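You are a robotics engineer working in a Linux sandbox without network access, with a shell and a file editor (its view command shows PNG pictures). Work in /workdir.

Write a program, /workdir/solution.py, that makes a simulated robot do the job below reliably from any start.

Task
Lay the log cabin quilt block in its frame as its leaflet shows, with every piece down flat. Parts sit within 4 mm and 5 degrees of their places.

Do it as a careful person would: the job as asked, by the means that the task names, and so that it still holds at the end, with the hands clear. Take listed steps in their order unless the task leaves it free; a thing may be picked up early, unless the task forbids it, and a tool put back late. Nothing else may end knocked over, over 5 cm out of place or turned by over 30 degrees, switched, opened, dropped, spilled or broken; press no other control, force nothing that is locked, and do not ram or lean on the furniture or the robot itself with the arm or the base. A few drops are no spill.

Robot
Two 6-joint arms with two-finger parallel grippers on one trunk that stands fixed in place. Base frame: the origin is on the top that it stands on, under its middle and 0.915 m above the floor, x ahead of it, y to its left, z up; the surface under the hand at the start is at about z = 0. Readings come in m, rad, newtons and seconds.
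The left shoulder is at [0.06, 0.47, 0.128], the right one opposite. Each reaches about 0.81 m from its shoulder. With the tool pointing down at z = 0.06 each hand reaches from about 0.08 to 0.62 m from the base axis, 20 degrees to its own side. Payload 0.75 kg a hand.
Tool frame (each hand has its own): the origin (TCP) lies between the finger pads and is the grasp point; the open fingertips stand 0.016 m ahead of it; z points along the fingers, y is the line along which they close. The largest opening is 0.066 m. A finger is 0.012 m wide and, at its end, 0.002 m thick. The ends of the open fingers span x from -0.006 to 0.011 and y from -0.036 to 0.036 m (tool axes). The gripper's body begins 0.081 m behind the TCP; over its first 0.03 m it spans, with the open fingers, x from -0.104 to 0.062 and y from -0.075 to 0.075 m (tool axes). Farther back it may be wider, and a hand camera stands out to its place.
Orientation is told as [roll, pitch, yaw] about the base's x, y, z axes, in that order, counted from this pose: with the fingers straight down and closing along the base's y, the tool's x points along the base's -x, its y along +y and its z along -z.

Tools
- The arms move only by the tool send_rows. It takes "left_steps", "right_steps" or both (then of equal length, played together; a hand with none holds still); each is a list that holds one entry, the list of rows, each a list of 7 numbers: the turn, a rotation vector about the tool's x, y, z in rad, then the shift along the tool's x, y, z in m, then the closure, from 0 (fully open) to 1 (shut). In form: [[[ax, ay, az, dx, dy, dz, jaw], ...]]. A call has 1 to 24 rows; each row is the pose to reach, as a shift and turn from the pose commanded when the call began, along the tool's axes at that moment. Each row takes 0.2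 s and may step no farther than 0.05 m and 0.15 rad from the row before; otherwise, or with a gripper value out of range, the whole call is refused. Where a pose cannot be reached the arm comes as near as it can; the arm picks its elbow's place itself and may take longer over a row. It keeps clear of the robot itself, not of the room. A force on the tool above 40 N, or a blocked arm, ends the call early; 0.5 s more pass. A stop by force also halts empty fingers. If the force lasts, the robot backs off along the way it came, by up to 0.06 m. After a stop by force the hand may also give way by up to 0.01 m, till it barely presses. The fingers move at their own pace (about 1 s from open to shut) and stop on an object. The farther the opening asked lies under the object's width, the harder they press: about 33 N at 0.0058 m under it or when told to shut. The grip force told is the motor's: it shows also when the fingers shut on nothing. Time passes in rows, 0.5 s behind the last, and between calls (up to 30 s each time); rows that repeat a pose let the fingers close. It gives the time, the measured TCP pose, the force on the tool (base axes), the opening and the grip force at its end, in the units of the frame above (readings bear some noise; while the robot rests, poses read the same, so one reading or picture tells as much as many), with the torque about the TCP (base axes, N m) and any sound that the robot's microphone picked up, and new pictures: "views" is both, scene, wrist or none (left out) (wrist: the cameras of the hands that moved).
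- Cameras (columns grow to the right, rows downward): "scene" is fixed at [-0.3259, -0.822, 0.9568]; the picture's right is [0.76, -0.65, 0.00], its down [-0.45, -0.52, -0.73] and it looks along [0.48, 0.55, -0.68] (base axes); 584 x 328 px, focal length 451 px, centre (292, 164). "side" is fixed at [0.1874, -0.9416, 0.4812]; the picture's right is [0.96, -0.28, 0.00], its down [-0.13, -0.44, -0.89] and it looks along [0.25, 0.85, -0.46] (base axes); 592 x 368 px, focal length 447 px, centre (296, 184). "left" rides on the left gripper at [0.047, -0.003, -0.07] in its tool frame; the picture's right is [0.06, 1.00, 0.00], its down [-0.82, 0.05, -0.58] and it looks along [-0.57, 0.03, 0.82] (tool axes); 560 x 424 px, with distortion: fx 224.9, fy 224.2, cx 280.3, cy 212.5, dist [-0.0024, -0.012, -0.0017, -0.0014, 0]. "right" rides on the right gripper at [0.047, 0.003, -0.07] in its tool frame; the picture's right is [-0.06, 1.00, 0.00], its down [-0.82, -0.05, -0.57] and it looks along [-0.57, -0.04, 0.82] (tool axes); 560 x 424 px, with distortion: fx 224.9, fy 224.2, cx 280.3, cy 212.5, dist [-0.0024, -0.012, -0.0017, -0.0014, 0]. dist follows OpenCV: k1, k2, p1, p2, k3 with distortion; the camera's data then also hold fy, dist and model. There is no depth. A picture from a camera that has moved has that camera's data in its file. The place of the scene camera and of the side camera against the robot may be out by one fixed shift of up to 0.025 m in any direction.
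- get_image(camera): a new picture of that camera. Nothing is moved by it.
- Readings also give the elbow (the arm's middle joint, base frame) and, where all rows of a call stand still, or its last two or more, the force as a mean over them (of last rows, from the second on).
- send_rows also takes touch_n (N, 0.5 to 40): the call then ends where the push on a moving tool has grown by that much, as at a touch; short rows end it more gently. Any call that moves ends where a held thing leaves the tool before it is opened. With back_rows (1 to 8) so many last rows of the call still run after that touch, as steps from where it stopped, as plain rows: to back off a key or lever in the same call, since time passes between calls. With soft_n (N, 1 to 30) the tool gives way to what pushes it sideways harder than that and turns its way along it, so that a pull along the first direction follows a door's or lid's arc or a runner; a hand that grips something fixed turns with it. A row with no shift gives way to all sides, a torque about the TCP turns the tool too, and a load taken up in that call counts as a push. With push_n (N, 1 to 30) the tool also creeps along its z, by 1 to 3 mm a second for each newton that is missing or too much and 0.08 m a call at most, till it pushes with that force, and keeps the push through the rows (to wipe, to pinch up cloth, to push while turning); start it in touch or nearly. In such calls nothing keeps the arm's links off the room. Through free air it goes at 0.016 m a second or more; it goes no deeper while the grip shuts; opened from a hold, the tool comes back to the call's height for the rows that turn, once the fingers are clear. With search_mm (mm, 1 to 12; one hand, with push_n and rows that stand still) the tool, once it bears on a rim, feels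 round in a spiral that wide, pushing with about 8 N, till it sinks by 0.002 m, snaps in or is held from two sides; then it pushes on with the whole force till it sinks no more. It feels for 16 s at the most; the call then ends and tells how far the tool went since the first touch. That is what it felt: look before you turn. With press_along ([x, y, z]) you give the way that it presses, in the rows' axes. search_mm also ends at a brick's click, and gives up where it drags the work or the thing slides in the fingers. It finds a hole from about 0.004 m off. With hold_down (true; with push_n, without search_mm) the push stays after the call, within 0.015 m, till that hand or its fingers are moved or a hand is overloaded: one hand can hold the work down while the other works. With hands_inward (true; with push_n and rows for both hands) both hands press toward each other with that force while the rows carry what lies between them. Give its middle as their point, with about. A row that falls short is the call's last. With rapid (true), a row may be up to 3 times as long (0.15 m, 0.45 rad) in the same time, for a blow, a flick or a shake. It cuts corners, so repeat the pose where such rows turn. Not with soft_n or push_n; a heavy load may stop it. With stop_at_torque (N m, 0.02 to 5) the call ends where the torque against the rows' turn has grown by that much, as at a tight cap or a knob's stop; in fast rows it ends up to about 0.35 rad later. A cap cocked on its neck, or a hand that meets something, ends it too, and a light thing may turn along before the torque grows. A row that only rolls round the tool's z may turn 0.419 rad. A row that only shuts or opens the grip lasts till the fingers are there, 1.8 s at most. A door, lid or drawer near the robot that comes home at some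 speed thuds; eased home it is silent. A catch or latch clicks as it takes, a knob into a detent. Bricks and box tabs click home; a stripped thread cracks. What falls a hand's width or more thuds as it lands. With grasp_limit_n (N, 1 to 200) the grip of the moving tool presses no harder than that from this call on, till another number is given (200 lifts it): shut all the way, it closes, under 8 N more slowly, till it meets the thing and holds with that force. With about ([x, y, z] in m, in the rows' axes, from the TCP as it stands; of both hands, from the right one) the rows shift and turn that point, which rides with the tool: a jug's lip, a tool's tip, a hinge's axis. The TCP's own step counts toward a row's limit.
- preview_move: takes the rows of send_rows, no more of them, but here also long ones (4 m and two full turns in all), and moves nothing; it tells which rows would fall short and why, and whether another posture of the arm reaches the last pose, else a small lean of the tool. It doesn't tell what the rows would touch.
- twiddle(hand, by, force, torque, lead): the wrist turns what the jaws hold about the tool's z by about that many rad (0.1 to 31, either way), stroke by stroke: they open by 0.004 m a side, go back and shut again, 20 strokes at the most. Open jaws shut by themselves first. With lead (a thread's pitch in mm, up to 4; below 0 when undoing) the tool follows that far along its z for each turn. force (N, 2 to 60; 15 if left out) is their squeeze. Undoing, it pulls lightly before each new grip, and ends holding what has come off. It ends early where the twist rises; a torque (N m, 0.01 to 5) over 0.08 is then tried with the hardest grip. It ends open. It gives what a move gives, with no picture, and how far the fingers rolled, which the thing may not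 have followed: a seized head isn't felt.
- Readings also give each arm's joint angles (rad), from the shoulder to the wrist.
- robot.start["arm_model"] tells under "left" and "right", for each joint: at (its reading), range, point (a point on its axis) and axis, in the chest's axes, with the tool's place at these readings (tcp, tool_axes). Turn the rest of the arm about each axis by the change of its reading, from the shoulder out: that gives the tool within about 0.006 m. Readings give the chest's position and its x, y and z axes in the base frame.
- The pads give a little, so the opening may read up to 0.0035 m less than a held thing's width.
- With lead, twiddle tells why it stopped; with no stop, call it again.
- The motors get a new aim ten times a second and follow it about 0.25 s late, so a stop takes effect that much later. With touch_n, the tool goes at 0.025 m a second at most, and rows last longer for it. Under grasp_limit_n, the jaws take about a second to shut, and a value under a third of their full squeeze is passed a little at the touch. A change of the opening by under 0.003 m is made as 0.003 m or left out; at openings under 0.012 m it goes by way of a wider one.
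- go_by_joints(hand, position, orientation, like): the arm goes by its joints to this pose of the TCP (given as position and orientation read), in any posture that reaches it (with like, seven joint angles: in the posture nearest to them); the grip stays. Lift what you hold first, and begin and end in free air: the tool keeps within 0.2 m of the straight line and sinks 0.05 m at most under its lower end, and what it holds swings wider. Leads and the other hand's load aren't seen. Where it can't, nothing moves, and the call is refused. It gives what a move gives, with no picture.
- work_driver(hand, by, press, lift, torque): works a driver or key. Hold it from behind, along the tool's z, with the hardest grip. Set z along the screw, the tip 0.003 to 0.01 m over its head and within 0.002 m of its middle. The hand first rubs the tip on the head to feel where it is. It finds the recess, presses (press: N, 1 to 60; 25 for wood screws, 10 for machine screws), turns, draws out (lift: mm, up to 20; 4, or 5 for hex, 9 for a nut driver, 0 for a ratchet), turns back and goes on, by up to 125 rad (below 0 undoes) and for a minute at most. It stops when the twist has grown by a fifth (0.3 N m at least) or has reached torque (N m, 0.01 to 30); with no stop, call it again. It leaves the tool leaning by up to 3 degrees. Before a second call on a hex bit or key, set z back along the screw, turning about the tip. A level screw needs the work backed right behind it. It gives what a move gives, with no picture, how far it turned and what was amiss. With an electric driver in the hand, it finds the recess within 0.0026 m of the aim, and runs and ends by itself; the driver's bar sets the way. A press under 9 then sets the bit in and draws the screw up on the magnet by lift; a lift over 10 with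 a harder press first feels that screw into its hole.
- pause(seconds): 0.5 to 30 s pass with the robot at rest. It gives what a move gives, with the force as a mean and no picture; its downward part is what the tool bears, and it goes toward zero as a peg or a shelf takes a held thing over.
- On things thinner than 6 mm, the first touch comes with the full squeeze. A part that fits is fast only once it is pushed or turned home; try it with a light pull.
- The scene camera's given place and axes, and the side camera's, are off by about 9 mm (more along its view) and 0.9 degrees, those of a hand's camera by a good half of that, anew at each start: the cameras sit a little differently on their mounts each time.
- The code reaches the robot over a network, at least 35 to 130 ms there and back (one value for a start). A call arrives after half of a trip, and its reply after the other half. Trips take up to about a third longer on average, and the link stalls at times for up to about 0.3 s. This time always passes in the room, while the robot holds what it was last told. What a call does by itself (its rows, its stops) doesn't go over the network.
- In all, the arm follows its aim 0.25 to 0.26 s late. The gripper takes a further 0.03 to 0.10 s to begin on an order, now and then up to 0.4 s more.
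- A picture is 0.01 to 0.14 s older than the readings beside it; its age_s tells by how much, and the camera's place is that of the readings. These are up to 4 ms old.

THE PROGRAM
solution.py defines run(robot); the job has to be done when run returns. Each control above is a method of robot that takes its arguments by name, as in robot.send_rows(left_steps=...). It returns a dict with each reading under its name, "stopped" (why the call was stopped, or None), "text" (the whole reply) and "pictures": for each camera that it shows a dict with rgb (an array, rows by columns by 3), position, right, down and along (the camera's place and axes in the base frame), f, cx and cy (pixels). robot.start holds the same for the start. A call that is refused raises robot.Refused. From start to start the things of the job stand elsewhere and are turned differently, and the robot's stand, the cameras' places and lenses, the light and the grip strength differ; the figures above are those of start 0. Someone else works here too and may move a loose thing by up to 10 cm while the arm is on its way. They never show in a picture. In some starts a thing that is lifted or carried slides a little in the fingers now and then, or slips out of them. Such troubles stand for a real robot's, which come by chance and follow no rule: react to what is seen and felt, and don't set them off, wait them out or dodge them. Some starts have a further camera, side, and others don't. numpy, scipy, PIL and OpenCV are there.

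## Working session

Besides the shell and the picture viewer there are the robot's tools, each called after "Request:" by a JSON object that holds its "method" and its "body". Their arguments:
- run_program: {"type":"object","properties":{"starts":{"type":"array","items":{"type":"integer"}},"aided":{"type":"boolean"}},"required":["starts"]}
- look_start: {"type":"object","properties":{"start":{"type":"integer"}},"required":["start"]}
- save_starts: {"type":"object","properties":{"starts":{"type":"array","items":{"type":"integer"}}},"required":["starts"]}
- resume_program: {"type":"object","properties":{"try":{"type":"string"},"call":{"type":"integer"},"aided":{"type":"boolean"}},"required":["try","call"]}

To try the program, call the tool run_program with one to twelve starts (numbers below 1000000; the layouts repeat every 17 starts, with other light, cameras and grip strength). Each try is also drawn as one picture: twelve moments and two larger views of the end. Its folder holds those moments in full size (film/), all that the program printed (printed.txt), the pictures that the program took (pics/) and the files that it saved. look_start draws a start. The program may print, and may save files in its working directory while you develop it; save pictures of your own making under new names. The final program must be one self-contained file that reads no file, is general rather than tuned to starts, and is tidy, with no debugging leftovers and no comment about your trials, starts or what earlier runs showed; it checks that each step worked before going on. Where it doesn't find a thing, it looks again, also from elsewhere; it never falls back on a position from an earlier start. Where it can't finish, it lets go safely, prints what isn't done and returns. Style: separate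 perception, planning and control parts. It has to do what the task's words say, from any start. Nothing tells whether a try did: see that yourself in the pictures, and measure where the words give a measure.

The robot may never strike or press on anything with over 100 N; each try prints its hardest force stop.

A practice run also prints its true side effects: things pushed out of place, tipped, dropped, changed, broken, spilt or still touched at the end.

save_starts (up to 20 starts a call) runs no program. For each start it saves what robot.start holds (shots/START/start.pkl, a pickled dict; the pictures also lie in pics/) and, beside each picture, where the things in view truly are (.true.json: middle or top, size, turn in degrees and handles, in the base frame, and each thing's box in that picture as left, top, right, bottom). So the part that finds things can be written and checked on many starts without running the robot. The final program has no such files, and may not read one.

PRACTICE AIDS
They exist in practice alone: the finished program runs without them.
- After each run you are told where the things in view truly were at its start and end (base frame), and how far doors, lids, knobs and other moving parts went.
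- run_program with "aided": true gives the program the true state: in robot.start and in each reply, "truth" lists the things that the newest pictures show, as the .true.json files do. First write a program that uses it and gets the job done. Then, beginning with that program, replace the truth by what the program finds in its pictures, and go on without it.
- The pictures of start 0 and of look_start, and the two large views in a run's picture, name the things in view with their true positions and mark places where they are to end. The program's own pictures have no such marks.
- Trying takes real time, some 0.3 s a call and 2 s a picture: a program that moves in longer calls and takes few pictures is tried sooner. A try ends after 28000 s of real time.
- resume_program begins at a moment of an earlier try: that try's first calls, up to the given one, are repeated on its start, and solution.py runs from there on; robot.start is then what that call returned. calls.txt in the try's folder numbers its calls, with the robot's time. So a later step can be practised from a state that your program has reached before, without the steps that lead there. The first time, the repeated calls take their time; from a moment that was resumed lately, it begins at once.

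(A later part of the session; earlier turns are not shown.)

```bash
cd /workdir && cat src/2_perception.py
```

```text
# ======================================================================================
# Perception
# ======================================================================================

# Per material its shades, lit and shaded: hue and its tolerance in degrees, then the ranges of
# saturation and of brightness, where the table's white has brightness 1.
SHADES = {
    'blue': [(222, 12, 0.25, 1.0, 0.12, 2.0)],
    'purple': [(266, 14, 0.20, 1.0, 0.12, 2.0)],
    'green': [(125, 22, 0.18, 1.0, 0.12, 2.0)],
    'red': [(358, 7, 0.42, 1.0, 0.15, 2.0)],
    'yellow': [(53, 6, 0.24, 1.0, 0.70, 2.0), (43, 7, 0.50, 1.0, 0.30, 2.0)],
    'pink': [(322, 20, 0.06, 0.35, 0.85, 2.0), (338, 10, 0.20, 0.48, 0.30, 1.0)],
    'cream': [(52, 28, 0.025, 0.11, 1.00, 2.0), (38, 10, 0.10, 0.30, 0.50, 0.92)],
    'rim': [(0, 24, 0.06, 0.42, 0.15, 0.78)],
    'wood': [(40, 12, 0.12, 0.55, 0.65, 2.0)],
}
MATERIALS = list(SHADES)

# The outline of the finger on the tool's +y side as its camera sees it, y counted from the pad:
# along the inner back edge to the tip, then up the outer front edge and out along its carriage.
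FINGERTIP = 16 * MM
FINGER_OUTLINE = np.array([(-21.6, 4.7, -30), (-4.75, 0, 16), (4.75, 0, 16), (4.75, 3.1, 16),
                           (10.4, 15.1, -12), (13.0, 20.5, -24), (14.5, 70, -24)]) * MM

PROFILE_STEP = 0.5          # pixels between the samples across an edge


def table_white(rgb):
    """The colour of the table: the median of the bright pixels that have hardly any hue."""
    pixels = rgb.reshape(-1, 3).astype(np.float32)
    most, least = pixels.max(1), pixels.min(1)
    pale = (most - least < 0.14 * most) & (most < 253)
    pale &= least > 0.8 * np.percentile(least[pale], 90)
    return np.median(pixels[pale], axis=0)


def finger_outlines(opening):
    outline = FINGER_OUTLINE + (0, opening / 2, 0)
    return outline, outline * (1, -1, 1)


class Picture:
    """A hand camera's picture, freed of lens distortion, with the camera's pose."""

    def __init__(self, data, white, tool, mount):
        self.camera, self.mount = tool @ mount, mount
        self.focal = np.array([data['f'], data.get('fy', data['f'])])
        self.centre = np.array([data['cx'], data['cy']])
        lens = np.array([[self.focal[0], 0, self.centre[0]], [0, self.focal[1], self.centre[1]], [0, 0, 1]])
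        self.extent = np.array(data['rgb'].shape[1::-1])
        maps = cv2.initUndistortRectifyMap(lens, np.asarray(data.get('dist', np.zeros(5)), float), None, lens,
                                           tuple(map(int, self.extent)), cv2.CV_32FC1)
        self.rgb = cv2.remap(data['rgb'].astype(np.float32), *maps, cv2.INTER_CUBIC,
                             borderMode=cv2.BORDER_REPLICATE)
        self.clear = np.zeros(self.rgb.shape[:2], np.float32)       # 1 where the room can be seen
        self.clear[3:-3, 3:-3] = 1
        self._hsv = cv2.cvtColor(np.maximum(cv2.GaussianBlur(self.rgb, (0, 0), 0.8), 1) / white,
                                 cv2.COLOR_RGB2HSV)
        self._likeness = {}

    @property
    def tool(self):
        return self.camera @ inv(self.mount)

    def _hide(self, corners, margin):
        polygon = np.int32(corners.round())
        cv2.fillPoly(self.clear, [polygon], 0)
        cv2.polylines(self.clear, [polygon], True, 0, 2 * margin + 1)

    def hide_fingers(self, opening):
        for outline in finger_outlines(opening):
            corners = self.pixels(apply(inv(self.mount), outline))
            back = corners[1] + 1000 * unit(corners[0] - corners[1])
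            out = corners[-2] + 1000 * unit(corners[-1] - corners[-2])
            self._hide(np.vstack([back, corners[1:-1], out]), 4)

    def hide_piece(self, piece):
        self._hide(cv2.convexHull(np.float32(self.project(piece.corners()))), 3)

    def pixels(self, in_camera):
        return in_camera[..., :2] / np.maximum(in_camera[..., 2:], 1e-3) * self.focal + self.centre

    def project(self, points):
        return self.pixels(apply(inv(self.camera), points))

    def rays(self, pixels):
        flat = (pixels - self.centre) / self.focal
        return np.concatenate([flat, np.ones_like(flat[..., :1])], -1) @ self.camera[:3, :3].T

    def likeness(self, material):
        """Per pixel, from 0 to 1, how well its colour suits the material."""
        if material not in self._likeness:
            hue, saturation, value = cv2.split(self._hsv)
            self._likeness[material] = np.max([
                ramp(abs(wrap(hue - middle, 360)), 1.5 * tolerance, 0.8 * tolerance)
                * ramp(saturation, 0.7 * pale, 1.2 * pale) * ramp(saturation, 1.25 * strong, 0.9 * strong)
                * ramp(value, dark - 0.07, dark + 0.05) * ramp(value, bright + 0.08, bright - 0.04)
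                for middle, tolerance, pale, strong, dark, bright in SHADES[material]], axis=0).astype(np.float32)
        return self._likeness[material]


def sample(image, pixels):
    """Values of the image at an array of pixels; 0 outside it."""
    if not pixels.size:
        return np.zeros(pixels.shape[:-1] + image.shape[2:], np.float32)
    grid = np.clip(pixels, -9, 9999).astype(np.float32).reshape(len(pixels), -1, 2)
    return cv2.remap(image, grid, None, cv2.INTER_LINEAR).reshape(pixels.shape[:-1] + image.shape[2:])


def face_label(body_index, material, axis, sign):
    return (body_index * len(MATERIALS) + MATERIALS.index(material)) * 6 + 2 * axis + (sign > 0)


def faces_seen(picture, bodies, pixels):
    """The label of the modelled face that each pixel shows, -1 for none."""
    rays = picture.rays(pixels).reshape(-1, 3)
    labels, nearest = np.full(len(rays), -1), np.full(len(rays), np.inf)
    for index, body in enumerate(bodies):
        origin = apply(inv(body.pose), picture.camera[:3, 3])
        slope = 1 / ((rays @ body.pose[:3, :3]).T + 1e-12)
        for box in body.boxes:
            middle, reach = (box.centre - origin)[:, None] * slope, box.half[:, None] * abs(slope)
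            entries = middle - reach
            enter = entries.max(0)
            hit = np.flatnonzero((enter < (middle + reach).min(0)) & (enter > 0) & (enter < nearest))
            axis = entries[:, hit].argmax(0)
            labels[hit] = face_label(index, box.material, axis, -slope[axis, hit])
            nearest[hit] = enter[hit]
    return labels.reshape(pixels.shape[:-1])


def box_edges(box):
    """Per edge its middle, its half as a vector, and its two faces as (axis, sign), the top first."""
    for along, first, second in ((0, 2, 1), (1, 2, 0), (2, 0, 1)):
        for one in (1, -1):
            for other in (1, -1):
                middle = np.zeros(3)
                middle[[first, second]] = one * box.half[first], other * box.half[second]
                yield box.centre + middle, np.eye(3)[along] * box.half[along], ((first, one), (second, other))


class Edges:
    """Points on the model edges that the picture should show, and the search across them."""

    SPACING = 3 * MM

    def __init__(self, picture, bodies, measured):
        self.picture, self.bodies = picture, bodies
        rows = []
        for index, body in enumerate(bodies):
            if body in measured:
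                rows += self._facing_edges(index, body, len(rows))
        table = np.vstack(rows) if rows else np.zeros((0, 15))
        in_camera = apply(inv(picture.camera), table[:, :3])
        table = table[(in_camera[:, 2] > 0.02) & (sample(picture.clear, picture.pixels(in_camera)) > 0.99)]
        pixel = picture.project(table[:, :3])
        along = picture.project(table[:, :3] + table[:, 3:6]) - pixel
        normal = unit(along[:, ::-1] * (1, -1))
        inward = picture.project(table[:, :3] + table[:, 6:9]) - pixel
        normal *= np.where((normal * inward).sum(1) > 0, -1, 1)[:, None]
        around = faces_seen(picture, bodies, pixel[:, None] + normal[:, None] * np.c_[[-3, -0.6, 0.6, 3]])
        looks = np.where(around < 0, -1, around % (6 * len(MATERIALS)))     # faces that look alike show no edge
        seen = (around[:, 1] == table[:, 9]) & (looks[:, 1] != looks[:, 2])
        table, around = table[seen], around[seen]
        self.point, self.pixel, self.normal = table[:, :3], pixel[seen], normal[seen]
        self.owner, self.edge, self.of_top, self.of_end, self.crease = table[:, 10:15].astype(int).T
        self.length = np.minimum(norm(along[seen], axis=1), 8)
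        self.edge_length = np.bincount(self.edge, self.length)[self.edge]
        self.alone = (around[:, 0] == around[:, 1]) & (around[:, 2] == around[:, 3])
        self.inside, self.outside = (np.where(side < 0, -1, side // 6 % len(MATERIALS))
                                     for side in (around[:, 1], around[:, 3]))

    def _facing_edges(self, index, body, number):
        eye, rotation, rows = apply(inv(body.pose), self.picture.camera[:3, 3]), body.pose[:3, :3], []
        for box in body.boxes:
            for middle, half, faces in box_edges(box):
                facing = [face for face in faces if (eye - middle)[face[0]] * face[1] > 0]
                in_shadow = isinstance(body, Frame) and box.material == 'wood' and faces[0] == (2, -1)
                if not facing or in_shadow or norm(half) < 4 * MM:
                    continue
                face = facing[0]
                other = faces[1] if face == faces[0] else faces[0]
                count = max(3, int(2 * norm(half) / self.SPACING))
                points = middle + np.outer((np.arange(count) + 1) * 2 / (count + 1) - 1, half)
                facts = np.r_[rotation @ half * 2 / (count + 1), -other[1] * MM * rotation[:, other[0]],
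                              face_label(index, box.material, *face), index, number + len(rows),
                              faces[0] == (2, 1), half[0] == 0, len(facing) == 2]
                rows.append(np.c_[apply(body.pose, points), np.tile(facts, (count, 1))])
        return rows

    def _across(self, image, reach):
        steps = np.arange(-reach, reach + 0.01, PROFILE_STEP)
        line = self.pixel[:, None] + self.normal[:, None] * steps[:, None]
        along = self.normal[:, None, ::-1] * (1, -1)
        return np.mean([sample(image, line + along * offset) for offset in (-1.5, 0, 1.5)], axis=0)

    def _slopes(self, reach):
        """The change of colour over two pixels at each step across the edges."""
        colours = self._across(self.picture.rgb, reach + 1)
        clear = self._across(self.picture.clear, reach + 1) > 0.99
        return (colours[:, 4:] - colours[:, :-4]) * (clear[:, 4:] & clear[:, :-4])[..., None]

    def evidence(self, reach):
        """How well each step across each edge suits that edge, by contrast and by colour."""
        slopes = self._slopes(reach)
        strength = norm(slopes, axis=2)
        score = 0.5 * strength / (strength + 20)
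        darkening = -slopes.mean(2)
        score += 0.4 * (self.crease & self.of_top)[:, None] * darkening / (abs(darkening) + 15)
        boundary = self.inside != self.outside
        for material in np.unique(np.r_[self.inside, self.outside]):
            if material >= 0:
                likeness = self._across(self.picture.likeness(MATERIALS[material]), reach + 2)
                fall = likeness[:, :-8] - likeness[:, 8:]
                sense = 0.6 * (self.inside == material) - 0.3 * (self.outside == material)
                score += (boundary * sense)[:, None] * fall
        clear = self._across(self.picture.clear, reach) > 0.99
        return np.where(clear, score, 0.15)

    def offsets(self, reach):
        """Where, in pixels, the picture's edge lies across each point, and how strong it is."""
        strength = norm(self._slopes(reach + 1), axis=2)
        steps = np.arange(-reach, reach + 0.01, PROFILE_STEP)
        inner = strength[:, 2:-2]
        peaks = (inner >= strength[:, 1:-3]) & (inner >= strength[:, 3:-1])
        best = (peaks * inner / (1 + (steps / reach) ** 2)).argmax(1)
        rows = np.arange(len(best))
        before, peak, after = (strength[rows, best + 2 + step] for step in (-2, 0, 2))
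        fraction = np.clip((after - before) / (2 * np.maximum(2 * peak - before - after, 1e-3)), -0.5, 0.5)
        return steps[best] + fraction, peak * peaks[rows, best]

    def jacobian(self, body, pivot):
        """Pixels across each edge per shift and turn: of a body in its own axes, or, for None,
        of the camera in base axes about the pivot."""
        camera = self.picture.camera
        seen = apply(inv(camera), self.point)
        scaled = self.normal * self.picture.focal / seen[:, 2:]
        push = np.c_[scaled, -(scaled * seen[:, :2]).sum(1) / seen[:, 2]] @ camera[:3, :3].T
        if body is None:
            return -np.c_[push, np.cross(self.point - pivot, push)]
        rotation, mine = body.pose[:3, :3], self.owner == self.bodies.index(body)
        return np.c_[push @ rotation, np.cross(self.point - body.pose[:3, 3], push) @ rotation] * mine[:, None]


def best_step(evidence, weights, jacobian, offset):
    """The step, in spreads, that brings the most evidence onto the edges: a cross-entropy search.
    offset is how many spreads the pose already lies from the expected one."""
    random = np.random.default_rng(0)
    middle = evidence.shape[1] // 2
    rows = np.arange(len(evidence)) * evidence.shape[1]
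    mean, covariance = np.zeros(len(offset)), np.eye(len(offset)) * 1.5
    best = mean
    for blur in (5, 4, 3, 2, 1.5, 1):
        smooth = gaussian_filter1d(evidence, blur, axis=1)
        smooth[:, [0, -1]] = 0
        steps = random.multivariate_normal(mean, covariance + 1e-6 * np.eye(len(mean)), 1200)
        steps[0], steps[1] = 0, best
        columns = np.clip(steps @ jacobian.T / PROFILE_STEP + middle + 0.5, 0, 2 * middle).astype(int)
        merit = 80 * smooth.ravel()[columns + rows] @ weights / weights.sum() - 0.5 * ((steps + offset) ** 2).sum(1)
        elite = steps[np.argsort(-merit)[:50]]
        best, mean, covariance = elite[0], elite.mean(0), 1.5 * np.atleast_2d(np.cov(elite.T))
    return best


class Support(namedtuple('Support', 'length edges ends colour')):
    def confirms(self, ends=0, share=0.65):
        """The picture shows the body there, with at least so many ends and that share of its edges."""
        return (self.length > 60 and self.edges > share and self.colour > share - 0.1
                and len(self.ends) >= ends and all(end > 0.35 for end in self.ends))


class Fit:
    """Moves the camera and bodies, each within its spread, until the model's edges lie on the
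    picture's.  A spread gives six standard deviations; the key None stands for the camera."""

    FAINTEST_EDGE = 9

    def __init__(self, picture, bodies, spreads, pivot=None):
        self.picture, self.bodies, self.spreads = picture, list(bodies), spreads
        self.pivot = picture.tool[:3, 3] if pivot is None else pivot
        self.measured = [body for body in spreads if body is not None]
        self.first = {key: (picture.camera if key is None else key.pose).copy() for key in spreads}
        self.moved = {key: np.zeros(6) for key in spreads}
        self.error = {key: spread.copy() for key, spread in spreads.items()}

    def _move(self, key, step):
        self.moved[key] += step
        motion = twist(self.moved[key] * self.spreads[key])
        if key is None:
            self.picture.camera = pose(self.pivot) @ motion @ pose(-self.pivot) @ self.first[key]
        else:
            key.pose = self.first[key] @ motion

    def undo(self):
        for key in self.spreads:
            self._move(key, -self.moved[key])

    def search(self, key, reach=20):
        """Coarse alignment of the camera or of one body, within reach pixels."""
        edges = Edges(self.picture, self.bodies, self.measured if key is None else [key])
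        free = self.spreads[key] > 0
        if len(edges.point) >= 8 and free.any():
            some = slice(None, None, 1 + len(edges.point) // 400)
            jacobian = (edges.jacobian(key, self.pivot) * self.spreads[key])[some, free]
            weights = edges.length / np.sqrt(edges.edge_length + 10)
            step = np.zeros(6)
            step[free] = best_step(edges.evidence(reach)[some], weights[some], jacobian, self.moved[key][free])
            self._move(key, step)
        return self

    def refine(self):
        """Fine alignment of all together, by robust least squares."""
        keys = list(self.spreads)
        for reach in (3, 2, 1.5):
            edges = Edges(self.picture, self.bodies, self.measured)
            if not len(edges.point):
                break
            offsets, strength = edges.offsets(reach)
            trust = edges.length / 5 / (0.4 ** 2 + edges.edge_length / 5 * 0.15 ** 2)
            trust *= ramp(strength, self.FAINTEST_EDGE - 3, 25) * np.where(edges.alone, 1, 0.1)
            jacobian = np.hstack([edges.jacobian(key, self.pivot) * self.spreads[key] for key in keys])
            moved = np.concatenate([self.moved[key] for key in keys])
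            step = np.zeros(len(moved))
            for scale in np.array([1, 0.6, 0.4, 0.3]) * reach:
                weights = trust / (1 + ((offsets - jacobian @ step) / scale) ** 2) ** 2
                information = jacobian.T @ (jacobian * weights[:, None]) + np.eye(len(moved))
                step = np.linalg.solve(information, jacobian.T @ (weights * offsets) - moved)
            errors = np.sqrt(np.diag(inv(information)))
            for index, key in enumerate(keys):
                self._move(key, step[6 * index:6 * index + 6])
                self.error[key] = errors[6 * index:6 * index + 6] * self.spreads[key]
        return self

    def support(self, *bodies):
        """How far the picture bears the bodies out: the length of their edges in view, the share
        of it that is found, that share at each end in view, and the share of the right colour."""
        edges = Edges(self.picture, self.bodies, bodies)
        if len(edges.point) < 8:
            return Support(0, 0, [], 0)
        offsets, strength = edges.offsets(2)
        found = (abs(offsets) < np.where(edges.alone, 1.0, 2.0)) & (strength > self.FAINTEST_EDGE)
        across = edges.normal[:, None] * np.c_[[2.5, 4, 5.5]]
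        inside, outside = edges.pixel[:, None] - across, edges.pixel[:, None] + across
        colour = np.zeros(len(found))
        for material in np.unique(edges.inside):
            mine = edges.inside == material
            colour[mine] = sample(self.picture.likeness(MATERIALS[material]), inside[mine]).max(1)
        ends = []
        for edge in np.unique(edges.edge[(edges.of_top & edges.of_end) > 0]):
            mine = edges.edge == edge
            if mine.sum() >= 4:
                within, beyond = (np.median(sample(self.picture.rgb, side[mine]), axis=(0, 1))
                                  for side in (inside, outside))
                ends.append(found[mine].mean() * colour[mine].mean() * ramp(norm(within - beyond), 8, 18))
        return Support(edges.length.sum(), np.average(found, weights=edges.length), ends,
                       np.average(colour, weights=edges.length))


def spread(across, up, tilt, yaw, along=None):
    """Six standard deviations from millimetres and degrees."""
    return np.array([(across if along is None else along) * MM, across * MM, up * MM,
                     tilt * DEG, tilt * DEG, yaw * DEG])


def calibrate_mount(pictures, nominal):
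    """The camera's true pose in the tool frame, from the outline of the fingers in pictures that
    are given as (picture, opening).  Returns it with the share of the outline that was found."""
    limits = spread(5, 5, 0.5, 0.5)
    views = []
    for picture, opening in pictures:
        points, tangents = [], []
        for outline, sense in zip(finger_outlines(opening), (1, -1)):
            for corner, count in ((0, 24), (1, 6), (3, 24)):
                side = outline[corner + 1] - outline[corner]
                points.append(outline[corner] + np.outer((np.arange(count) + 1) / (count + 1), side))
                tangents.append(np.tile(unit(side) * sense * MM, (count, 1)))
        views.append((picture, picture.rgb.max(2), np.vstack(points), np.vstack(tangents)))

    def outline_in(picture, points, tangents, steps):
        mounts = nominal[:3, :3] @ Rotation.from_rotvec(steps[:, 3:] * limits[3:]).as_matrix()
        eyes = nominal[:3, 3] + steps[:, :3] * limits[:3]
        pixel, ahead = (picture.pixels((place - eyes[:, None]) @ mounts) for place in (points, points + tangents))
        return pixel, unit((ahead - pixel)[..., ::-1] * (1, -1))

    def contrast(steps, blur):
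        shares = []
        for picture, brightness, points, tangents in views:
            smooth = cv2.GaussianBlur(brightness, (0, 0), blur)
            pixel, normal = outline_in(picture, points, tangents, steps)
            inside, outside = (sample(smooth, pixel + normal * sense * max(blur, 0.8)) for sense in (-1, 1))
            shares.append((outside - inside) / (abs(outside - inside) + 60))
        return np.hstack(shares)

    random = np.random.default_rng(0)
    mean, covariance = np.zeros(6), np.eye(6) * 1.5
    for blur in (8, 6, 4, 3, 2, 1.5, 1, 0.7, 0.5, 0.5, 0.5, 0.5):
        steps = random.multivariate_normal(mean, covariance, 1000)
        elite = steps[np.argsort(0.5 * (steps ** 2).sum(1) - 300 * contrast(steps, blur).mean(1))[:60]]
        mean, covariance = elite.mean(0), 2 * np.cov(elite.T)
    mount = pose(nominal[:3, 3] + mean[:3] * limits[:3], nominal[:3, :3] @ turn(mean[3:] * limits[3:]))
    return mount, (contrast(mean[None], 0.5) > 0.2).mean()
```

```bash
cd /workdir && cat src/3_scene.py
```

```text
class HandCamera:
    """Turns the robot's replies into pictures, once it knows how it sits on the hand."""

    def __init__(self, side, start):
        self.side, data = side, start['pictures'][side]
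        axes = Rotation.from_matrix(np.c_[data['right'], data['down'], data['along']]).as_matrix()
        self.mount = inv(read_tool(start, side)) @ pose(data['position'], axes)
        self.white = table_white(data['rgb'])

    def picture(self, reply, tool):
        picture = Picture(reply['pictures'][self.side], self.white, tool, self.mount)
        picture.hide_fingers(reply[self.side + '_opening'])
        return picture

    def calibrate(self, replies):
        self.white = np.median([table_white(reply['pictures'][self.side]['rgb']) for reply in replies], axis=0)
        views = [(self.picture(reply, pose()), reply[self.side + '_opening']) for reply in replies]
        mount, share = calibrate_mount(views, self.mount)
        if share > 0.7:
            self.mount = mount
        return share > 0.7


class TopView:
    """What a picture shows, laid out as seen from straight above, for matching outlines."""

    def __init__(self, picture, step):
        self.picture, self.step = picture, step
        eye, ahead = picture.camera[:3, 3], picture.camera[:3, 2]
        axis = self._axis(max(0.3, 1.1 * eye[2]))
        self.grid = eye[:2] + eye[2] * ahead[:2] + np.dstack(np.meshgrid(axis, axis, indexing='ij'))

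    def _axis(self, radius):
        return np.arange(-(radius // self.step), radius // self.step + 1) * self.step

    def layer(self, image, height):
        return sample(image, self.picture.project(np.dstack([self.grid, np.full(self.grid.shape[:2], height)])))

    def matches(self, terms, radius, period, count):
        """The best (score, position, yaw) for a sum of terms (layer, stencil(x, y), weight)."""
        x, y = np.meshgrid(self._axis(radius), self._axis(radius), indexing='ij')
        yaws = np.arange(-period / 2, period / 2, 5 * DEG)
        scores = np.zeros((len(yaws),) + self.grid.shape[:2], np.float32)
        for score, cos, sin in zip(scores, np.cos(yaws), np.sin(yaws)):
            for layer, stencil, weight in terms:
                kernel = np.float32(stencil(abs(cos * x + sin * y), abs(cos * y - sin * x)))
                score += cv2.filter2D(layer, -1, weight * kernel / kernel.sum(), borderType=cv2.BORDER_CONSTANT)
        best = scores.max(0)
        peaks = np.argwhere((best == cv2.dilate(best, np.ones((9, 9)))) & (best > 0.25))
        return [(best[row, column], self.grid[row, column], yaws[scores[:, row, column].argmax()])
                for row, column in sorted(peaks, key=lambda peak: -best[tuple(peak)])[:count]]


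def frame_candidates(picture):
    """Poses at which a square of dark rim shows.  Their height makes up for the camera's error."""
    def band(inner, outer):
        return lambda x, y: (inner <= np.maximum(x, y)) & (np.maximum(x, y) < outer)

    view, found = TopView(picture, 4 * MM), []
    for height in np.array([-0.07, 0, 0.07]) * picture.camera[2, 3]:
        rim, wood = (view.layer(picture.likeness(material) * picture.clear, RIM_TOP + height)
                     for material in ('rim', 'wood'))
        terms = [(rim, band(OPENING, OUTSIDE), 1), (rim, band(OUTSIDE + 6 * MM, OUTSIDE + 20 * MM), -0.5),
                 (rim, band(OPENING - 20 * MM, OPENING - 6 * MM), -0.5), (wood, band(0, OPENING), 0.3)]
        found += [(score, level((*position, height), yaw))
                  for score, position, yaw in view.matches(terms, 0.19, np.pi / 2, 1)]
    return [placement for _, placement in sorted(found, key=lambda match: -match[0])]


def piece_candidates(picture, piece, base):
    """Poses at which the piece's colour fills its outline, if it lies at the height base."""
    view = TopView(picture, 3 * MM)
    length, width, height = piece.size
    levels = (base + 0.2 * height, base + height)
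    clear = np.minimum(*(view.layer(picture.clear, z) for z in levels))
    filled = np.minimum(*(view.layer(picture.likeness(piece.colour), z) for z in levels)) * clear

    def inside(x, y, margin=0.0):
        return (x < length / 2 + margin) & (y < width / 2 + margin)

    terms = [(1.5 * filled - 0.5 * clear, inside, 1),
             (filled, lambda x, y: inside(x, y, 12 * MM) & (y > width / 2 + 3 * MM), -0.5),
             (filled, lambda x, y: inside(x, y, 12 * MM) & (x > length / 2 + 3 * MM) & (y < width / 2), -0.5)]
    return [level((*position, base + height / 2), yaw)
            for _, position, yaw in view.matches(terms, length / 2 + 25 * MM, np.pi, 3)]


def freedom(piece, along, across, up, tilt):
    """A piece's spread, from how many millimetres its middle may shift and its ends may swing."""
    half = piece.size[0] / 2
    return np.array([along, across, up, tilt / max(half, 0.05), tilt / half, across / half]) * MM


class Scene:
    """Where the frame and the pieces are.

    The arm's readings err differently from place to place.  So each picture corrects the hand's
    tilt and height by the table, and moves the things in view to where they lie from the hand.
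    """

    CLOSE_BY = spread(2, 1.5, 0.5, 0.6)     # doubt about the camera's pose after a short move
    AFAR = spread(7, 4, 1.2, 2)             # and after a long one
    UNKNOWN = spread(10, 12, 3, 4)

    def __init__(self):
        self.frame = Frame()
        self.pieces = [Piece(entry) for entry in PATTERN]
        self.held = None

    def bodies(self):
        return [body for body in [self.frame] + self.pieces if body.pose is not None and body is not self.held]

    def on_frame(self):
        return [body for body in self.bodies() if body.on_frame]

    def group(self, body):
        """The bodies whose positions are known together with this one's."""
        if body.on_frame:
            return self.on_frame()
        return [other for other in self.bodies()
                if not other.on_frame and norm(other.pose[:2, 3] - body.pose[:2, 3]) < 0.25]

    @staticmethod
    def _carry(bodies, motion):
        for body in bodies:
            body.pose = motion @ body.pose

    def _keep_hand_in_place(self, picture, expected, group):
        """Hands the level part of the camera's fitted motion over to the things in view."""
        fitted = picture.tool
        motion = level((*expected[:2, 3], 0), -difference(fitted, expected)[5]) @ shift(*-fitted[:2, 3])
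        picture.camera = motion @ picture.camera
        self._carry(group, motion)

    def _spreads(self, group):
        return {body: np.zeros(6) if body is self.frame else
                freedom(body, 0.4, 0.3, 0, 0) if body.laid else freedom(body, 2, 1.5, 1.5, 0 if body.flat else 2)
                for body in group}

    def follow(self, picture, body, doubt, own=None, ends=0):
        """Aligns the picture with a body that should be about where it was, and with its group.
        own is the body's spread within the group.  Tells whether the body is there."""
        expected, group = picture.tool, self.group(body)
        spreads = {None: doubt, **self._spreads(group)}
        if own is not None:
            spreads[body] = own
        fit = Fit(picture, self.bodies(), spreads)
        if doubt is not self.CLOSE_BY:
            fit.search(None, 35)
        fit.search(None, 14).search(body, 16).refine()
        support = fit.support(*group)._replace(ends=[]) if body is self.frame else fit.support(body)
        if not support.confirms(ends):
            fit.undo()
            return False
        self._keep_hand_in_place(picture, expected, group)
        return True

    def follow_held(self, picture, grip):
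        """The held piece's pose in the tool frame, or None if it is not about where grip says."""
        piece = self.held
        for own in (freedom(piece, 2, 0.7, 1, 2), freedom(piece, 10, 1, 2, 12)):
            piece.pose = picture.tool @ grip
            fit = Fit(picture, self.bodies() + [piece], {piece: own}).search(piece, 24).refine()
            if fit.support(piece).confirms(ends=1):
                picture.hide_piece(piece)
                return inv(picture.tool) @ piece.pose
        return None

    def find_frame(self, picture):
        """Looks for the frame all over the picture; what rests on it goes along."""
        frame, expected = self.frame, picture.tool
        before = {body: body.pose for body in self.on_frame()}
        last = before.get(frame, pose())
        for candidate in frame_candidates(picture):
            picture.camera = shift(z=-candidate[2, 3]) @ expected @ picture.mount
            yaw = yaw_of(last) + wrap(yaw_of(candidate) - yaw_of(last), np.pi / 2)
            frame.pose = level((*candidate[:2, 3], 0), yaw)
            for body in before:
                body.pose = frame.pose @ inv(last) @ before[body]
            group = self.on_frame()
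            fit = Fit(picture, self.bodies(), {None: self.UNKNOWN, **self._spreads(group)}, frame.pose[:3, 3])
            support = fit.search(None, 25).search(None, 10).refine().support(*group)
            if support.length > 1000 and support._replace(ends=[]).confirms(share=0.78):
                self._keep_hand_in_place(picture, expected, group)
                return True
        picture.camera, frame.pose = expected @ picture.mount, None
        for body in before:
            body.pose = before[body]
        return False

    def find_piece(self, picture, piece, anyhow=False):
        """Looks for the piece all over the picture: lying flat on a tray, or else lying anyhow."""
        piece.pose = None
        others = self.bodies()
        guesses = [(TRAY_FLOOR, True)]
        if anyhow:
            guesses += [(FLOOR, True), (0.035, True), (0.012, False), (0.03, False)]
        best, best_merit = None, 0
        for base, flat in guesses:
            for piece.pose in piece_candidates(picture, piece, base):
                fit = Fit(picture, others + [piece], {piece: freedom(piece, 6, 5, 6, 0 if flat else 12)})
                support = fit.search(piece, 20).search(piece, 8).refine().support(piece)
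                merit = support.edges + 0.3 * support.colour + 0.04 * flat
                if support.confirms(ends=2, share=0.8) and merit > best_merit and not self._taken(piece, others):
                    best, best_merit = (piece.pose, flat), merit
        piece.pose, piece.flat = best or (None, True)
        if best:
            piece.on_frame = (self.frame.pose is not None and
                              abs(apply(inv(self.frame.pose), piece.pose[:3, 3])[:2]).max() < OUTSIDE)
        return best is not None

    @staticmethod
    def _taken(piece, others):
        """Whether the piece's middle would lie within another piece of its colour."""
        return any((abs(apply(inv(other.pose), piece.pose[:3, 3])) < other.size / 2).all()
                   for other in others if isinstance(other, Piece) and other.colour == piece.colour)
```

```bash
cd /workdir && cat src/4_control.py
```

```text
# ======================================================================================
# Control
# ======================================================================================

class Mishap(Exception):
    """A step did not go as planned; it can be tried again."""


class Chain:
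    """The kinematics of one arm, from the robot's own model."""

    JOINTS = [0, 1, 3, 4, 5, 6]
    STRAIGHTEST_ELBOW = 0.5

    def __init__(self, start, side):
        model, chest = start['arm_model'][side], np.asarray(start['chest position'])
        self.rest = np.array(model['at'])[self.JOINTS]
        self.points = np.array(model['point'])[self.JOINTS] + chest
        self.axes = unit(np.array(model['axis'])[self.JOINTS])
        self.tool = pose(model['tcp'] + chest, Rotation.from_matrix(np.transpose(model['tool_axes'])).as_matrix())
        self.shoulder = self.points[1]
        self.wrist = apply(inv(self.tool), self.points[4])
        stretched = self.rest.copy()
        stretched[2] = self.STRAIGHTEST_ELBOW
        self.span = norm(apply(self.forward(stretched)[0], self.wrist) - self.shoulder)

    def forward(self, angles):
        """The tool's pose and its Jacobian."""
        motion, points, axes = np.eye(4), [], []
        for point, axis, rotation in zip(self.points, self.axes, turn(self.axes * (angles - self.rest)[:, None])):
            points.append(apply(motion, point))
            axes.append(motion[:3, :3] @ axis)
            motion = motion @ pose(point - rotation @ point, rotation)
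        tool = motion @ self.tool
        return tool, np.hstack([np.cross(axes, tool[:3, 3] - points), axes]).T

    def inverse(self, goal, angles):
        for _ in range(30):
            tool, jacobian = self.forward(angles)
            error = difference(goal, tool)
            if abs(error).max() < 1e-6:
                return angles
            step = np.linalg.solve(jacobian.T @ jacobian + 1e-6 * np.eye(6), jacobian.T @ error)
            angles = angles + step / max(1, abs(step).max() / 0.2)
        raise Mishap('a pose is out of reach')

    def spare_reach(self, tool):
        return self.span - norm(apply(tool, self.wrist) - self.shoulder)

    def drawn_in(self, tool):
        """The pose, moved level toward the shoulder if it is beyond reach."""
        out = apply(tool, self.wrist) - self.shoulder
        excess = norm(out[:2]) - np.sqrt(max(self.span ** 2 - out[2] ** 2, 0.01))
        return shift(*-unit(out[:2]) * max(excess, 0)) @ tool


class Arm:
    """Moves one hand to true poses.

    The readings are corrected by what the pictures told.  Each soft joint only moves once its
    command leads it by enough to overcome weight and friction, so the rows carry that lead.
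    The last row of a move leads by the weight alone, so that the joints do not creep on.
    """

    WIDEST = 0.066
    FAST, SLOW, GENTLE = 28 * MM, 12 * MM, 3 * MM       # mean way per row
    TURN_PER_METRE = 3.2                                # a row's turn per way

    def __init__(self, robot, side):
        self.robot, self.side, self.chain = robot, side, Chain(robot.start, side)
        self.reply = robot.start
        self.command = None                 # the pose last sent; unknown at first and after a stop
        self.closure = 0.0
        self.error = np.zeros(6)            # true pose less reading, in the axes of the arm's plane
        self.learnt = np.zeros((2, 6))      # additions to the leads, backward and forward

    @property
    def reading(self):
        return read_tool(self.reply, self.side)

    @property
    def tool(self):
        return displaced(self.reading, self._error_at(self.reading))

    @property
    def opening(self):
        return self.reply[self.side + '_opening']

    def _plane(self, tool):
        x, y, _ = tool[:3, 3] - self.chain.shoulder
        return np.kron(np.eye(2), turn((0, 0, np.arctan2(y, x))))

    def _error_at(self, tool):
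        return self._plane(tool) @ self.error

    def correct(self, true_tool):
        self.error = self._plane(self.reading).T @ difference(true_tool, self.reading)

    def _as_read(self, tool):
        return displaced(tool, -self._error_at(tool))

    def reaches(self, tool):
        return self.chain.spare_reach(self._as_read(tool)) >= 0

    def _angles(self):
        return self.chain.inverse(self.reading, np.array(self.reply[self.side + '_joint angles'])[Chain.JOINTS])

    def _leads(self, tool):
        """How far each joint's command has to lead it, backward and forward."""
        reach = norm((tool[:3, 3] - self.chain.shoulder)[:2])
        return self.learnt + 1e-3 * np.array([[-3, -1.5 - 87 * reach, -13, -2.5, -4, -3],
                                              [3, 9.5 - 29 * reach, 0.5, 2.5, 5, 3]])

    def _command_for(self, tool, angles, directions):
        backward, forward = self._leads(tool)
        return self.chain.forward(angles + (backward + forward + directions * (forward - backward)) / 2)[0]

    def _path(self, goals, pace):
        """Poses a row apart, easing into and out of each goal."""
        path = [self.reading]
        for goal in goals:
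            first = path[-1]
            step = difference(goal, first)
            rows = int(np.ceil(max(norm(step[:3]), norm(step[3:]) / self.TURN_PER_METRE) / pace)) + 1
            path += [displaced(first, step * (1 - np.cos(np.pi * row / rows)) / 2) for row in range(1, rows + 1)]
        return path

    def _travel(self, goals, pace):
        """Follows a path in the readings' terms.  Gives the joints' last directions and misses."""
        path, angles = self._path(goals, pace), [self._angles()]
        for tool in path[1:]:
            angles.append(self.chain.inverse(tool, angles[-1]))
        changes = np.diff(angles, axis=0)
        directions = np.sign(changes) * (abs(changes) > 1e-4)
        commands = [self._command_for(*row) for row in zip(path, angles, np.vstack([directions[0], directions]))]
        self._send(commands + [commands[-1], self._command_for(path[-1], angles[-1], 0)])
        return directions[-1], angles[-1] - self._angles()

    def _send(self, commands):
        poses = [self.command]
        for command in commands:
            first = poses[-1]
            step = difference(command, first)
            parts = int(max(norm(step[:3]) / 0.049, norm(step[3:]) / 0.147)) + 1
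            poses += [displaced(first, step * (part + 1) / parts) for part in range(parts)]
        for batch in np.array_split(poses[1:], np.ceil(len(poses) / 24)):
            steps = inv(self.command) @ batch
            self._rows([[*turn_of(step), *step[:3, 3]] for step in steps])
            self.command = batch[-1]

    def _rows(self, rows):
        rows = [[*map(float, row), self.closure] for row in rows]
        self._note(self.robot.send_rows(**{self.side + '_steps': [rows]}, views='none'))

    def _note(self, reply):
        self.reply = reply
        trouble = reply['stopped'] or ('out of reach' if 'out of reach' in reply['text'] else None)
        if trouble:
            self.command = None
            raise Mishap(f'the {self.side} arm stopped: {trouble}')

    def move(self, *goals, pace=FAST, within=None):
        """Goes through the poses; in free air, within tells how near to settle at the last."""
        goals = [self._as_read(goal) for goal in goals]
        directions, misses = self._travel(goals, pace)
        for _ in range(4 if within else 0):
            for row, direction in enumerate((-1, 1)):
                self.learnt[row] += 0.15 * misses * (directions == direction)
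            self.learnt = np.clip(self.learnt, -6e-3, 6e-3)
            miss = difference(goals[-1], self.reading)
            if max(abs(miss[:3]).max(), 0.1 * abs(miss[3:]).max()) < within:
                break
            directions, misses = self._travel(goals[-1:], self.GENTLE)

    def regain(self, height):
        """Rises to free air and goes there by the joints, after which the command is known."""
        tool, angles = self.reading, self._angles()
        goal = self.chain.drawn_in(level((*tool[:2, 3], max(height, tool[2, 3])), yaw_of(tool @ FINGERS_DOWN))
                                   @ FINGERS_DOWN)
        if tool[2, 3] < height - 0.01:
            self.command = self._command_for(tool, angles, 0)
            self._travel([self.chain.drawn_in(shift(z=height - tool[2, 3]) @ tool)], self.SLOW)
        self.command = None
        self._note(self.robot.go_by_joints(
            hand=self.side, position=goal[:3, 3].tolist(), orientation=[0.0, 0.0, float(yaw_of(goal @ FINGERS_DOWN))],
            like=list(self.reply[self.side + '_joint angles'])))
        self.command = goal

    def set_fingers(self, opening):
        closure = float(np.clip(1 - opening / self.WIDEST, 0, 1))
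        if closure != self.closure:
            self.closure = closure
            self._rows([np.zeros(6)])

    def photograph(self):
        """The last readings together with a new picture."""
        return {**self.reply, 'pictures': self.robot.get_image(camera=self.side)['pictures']}
```

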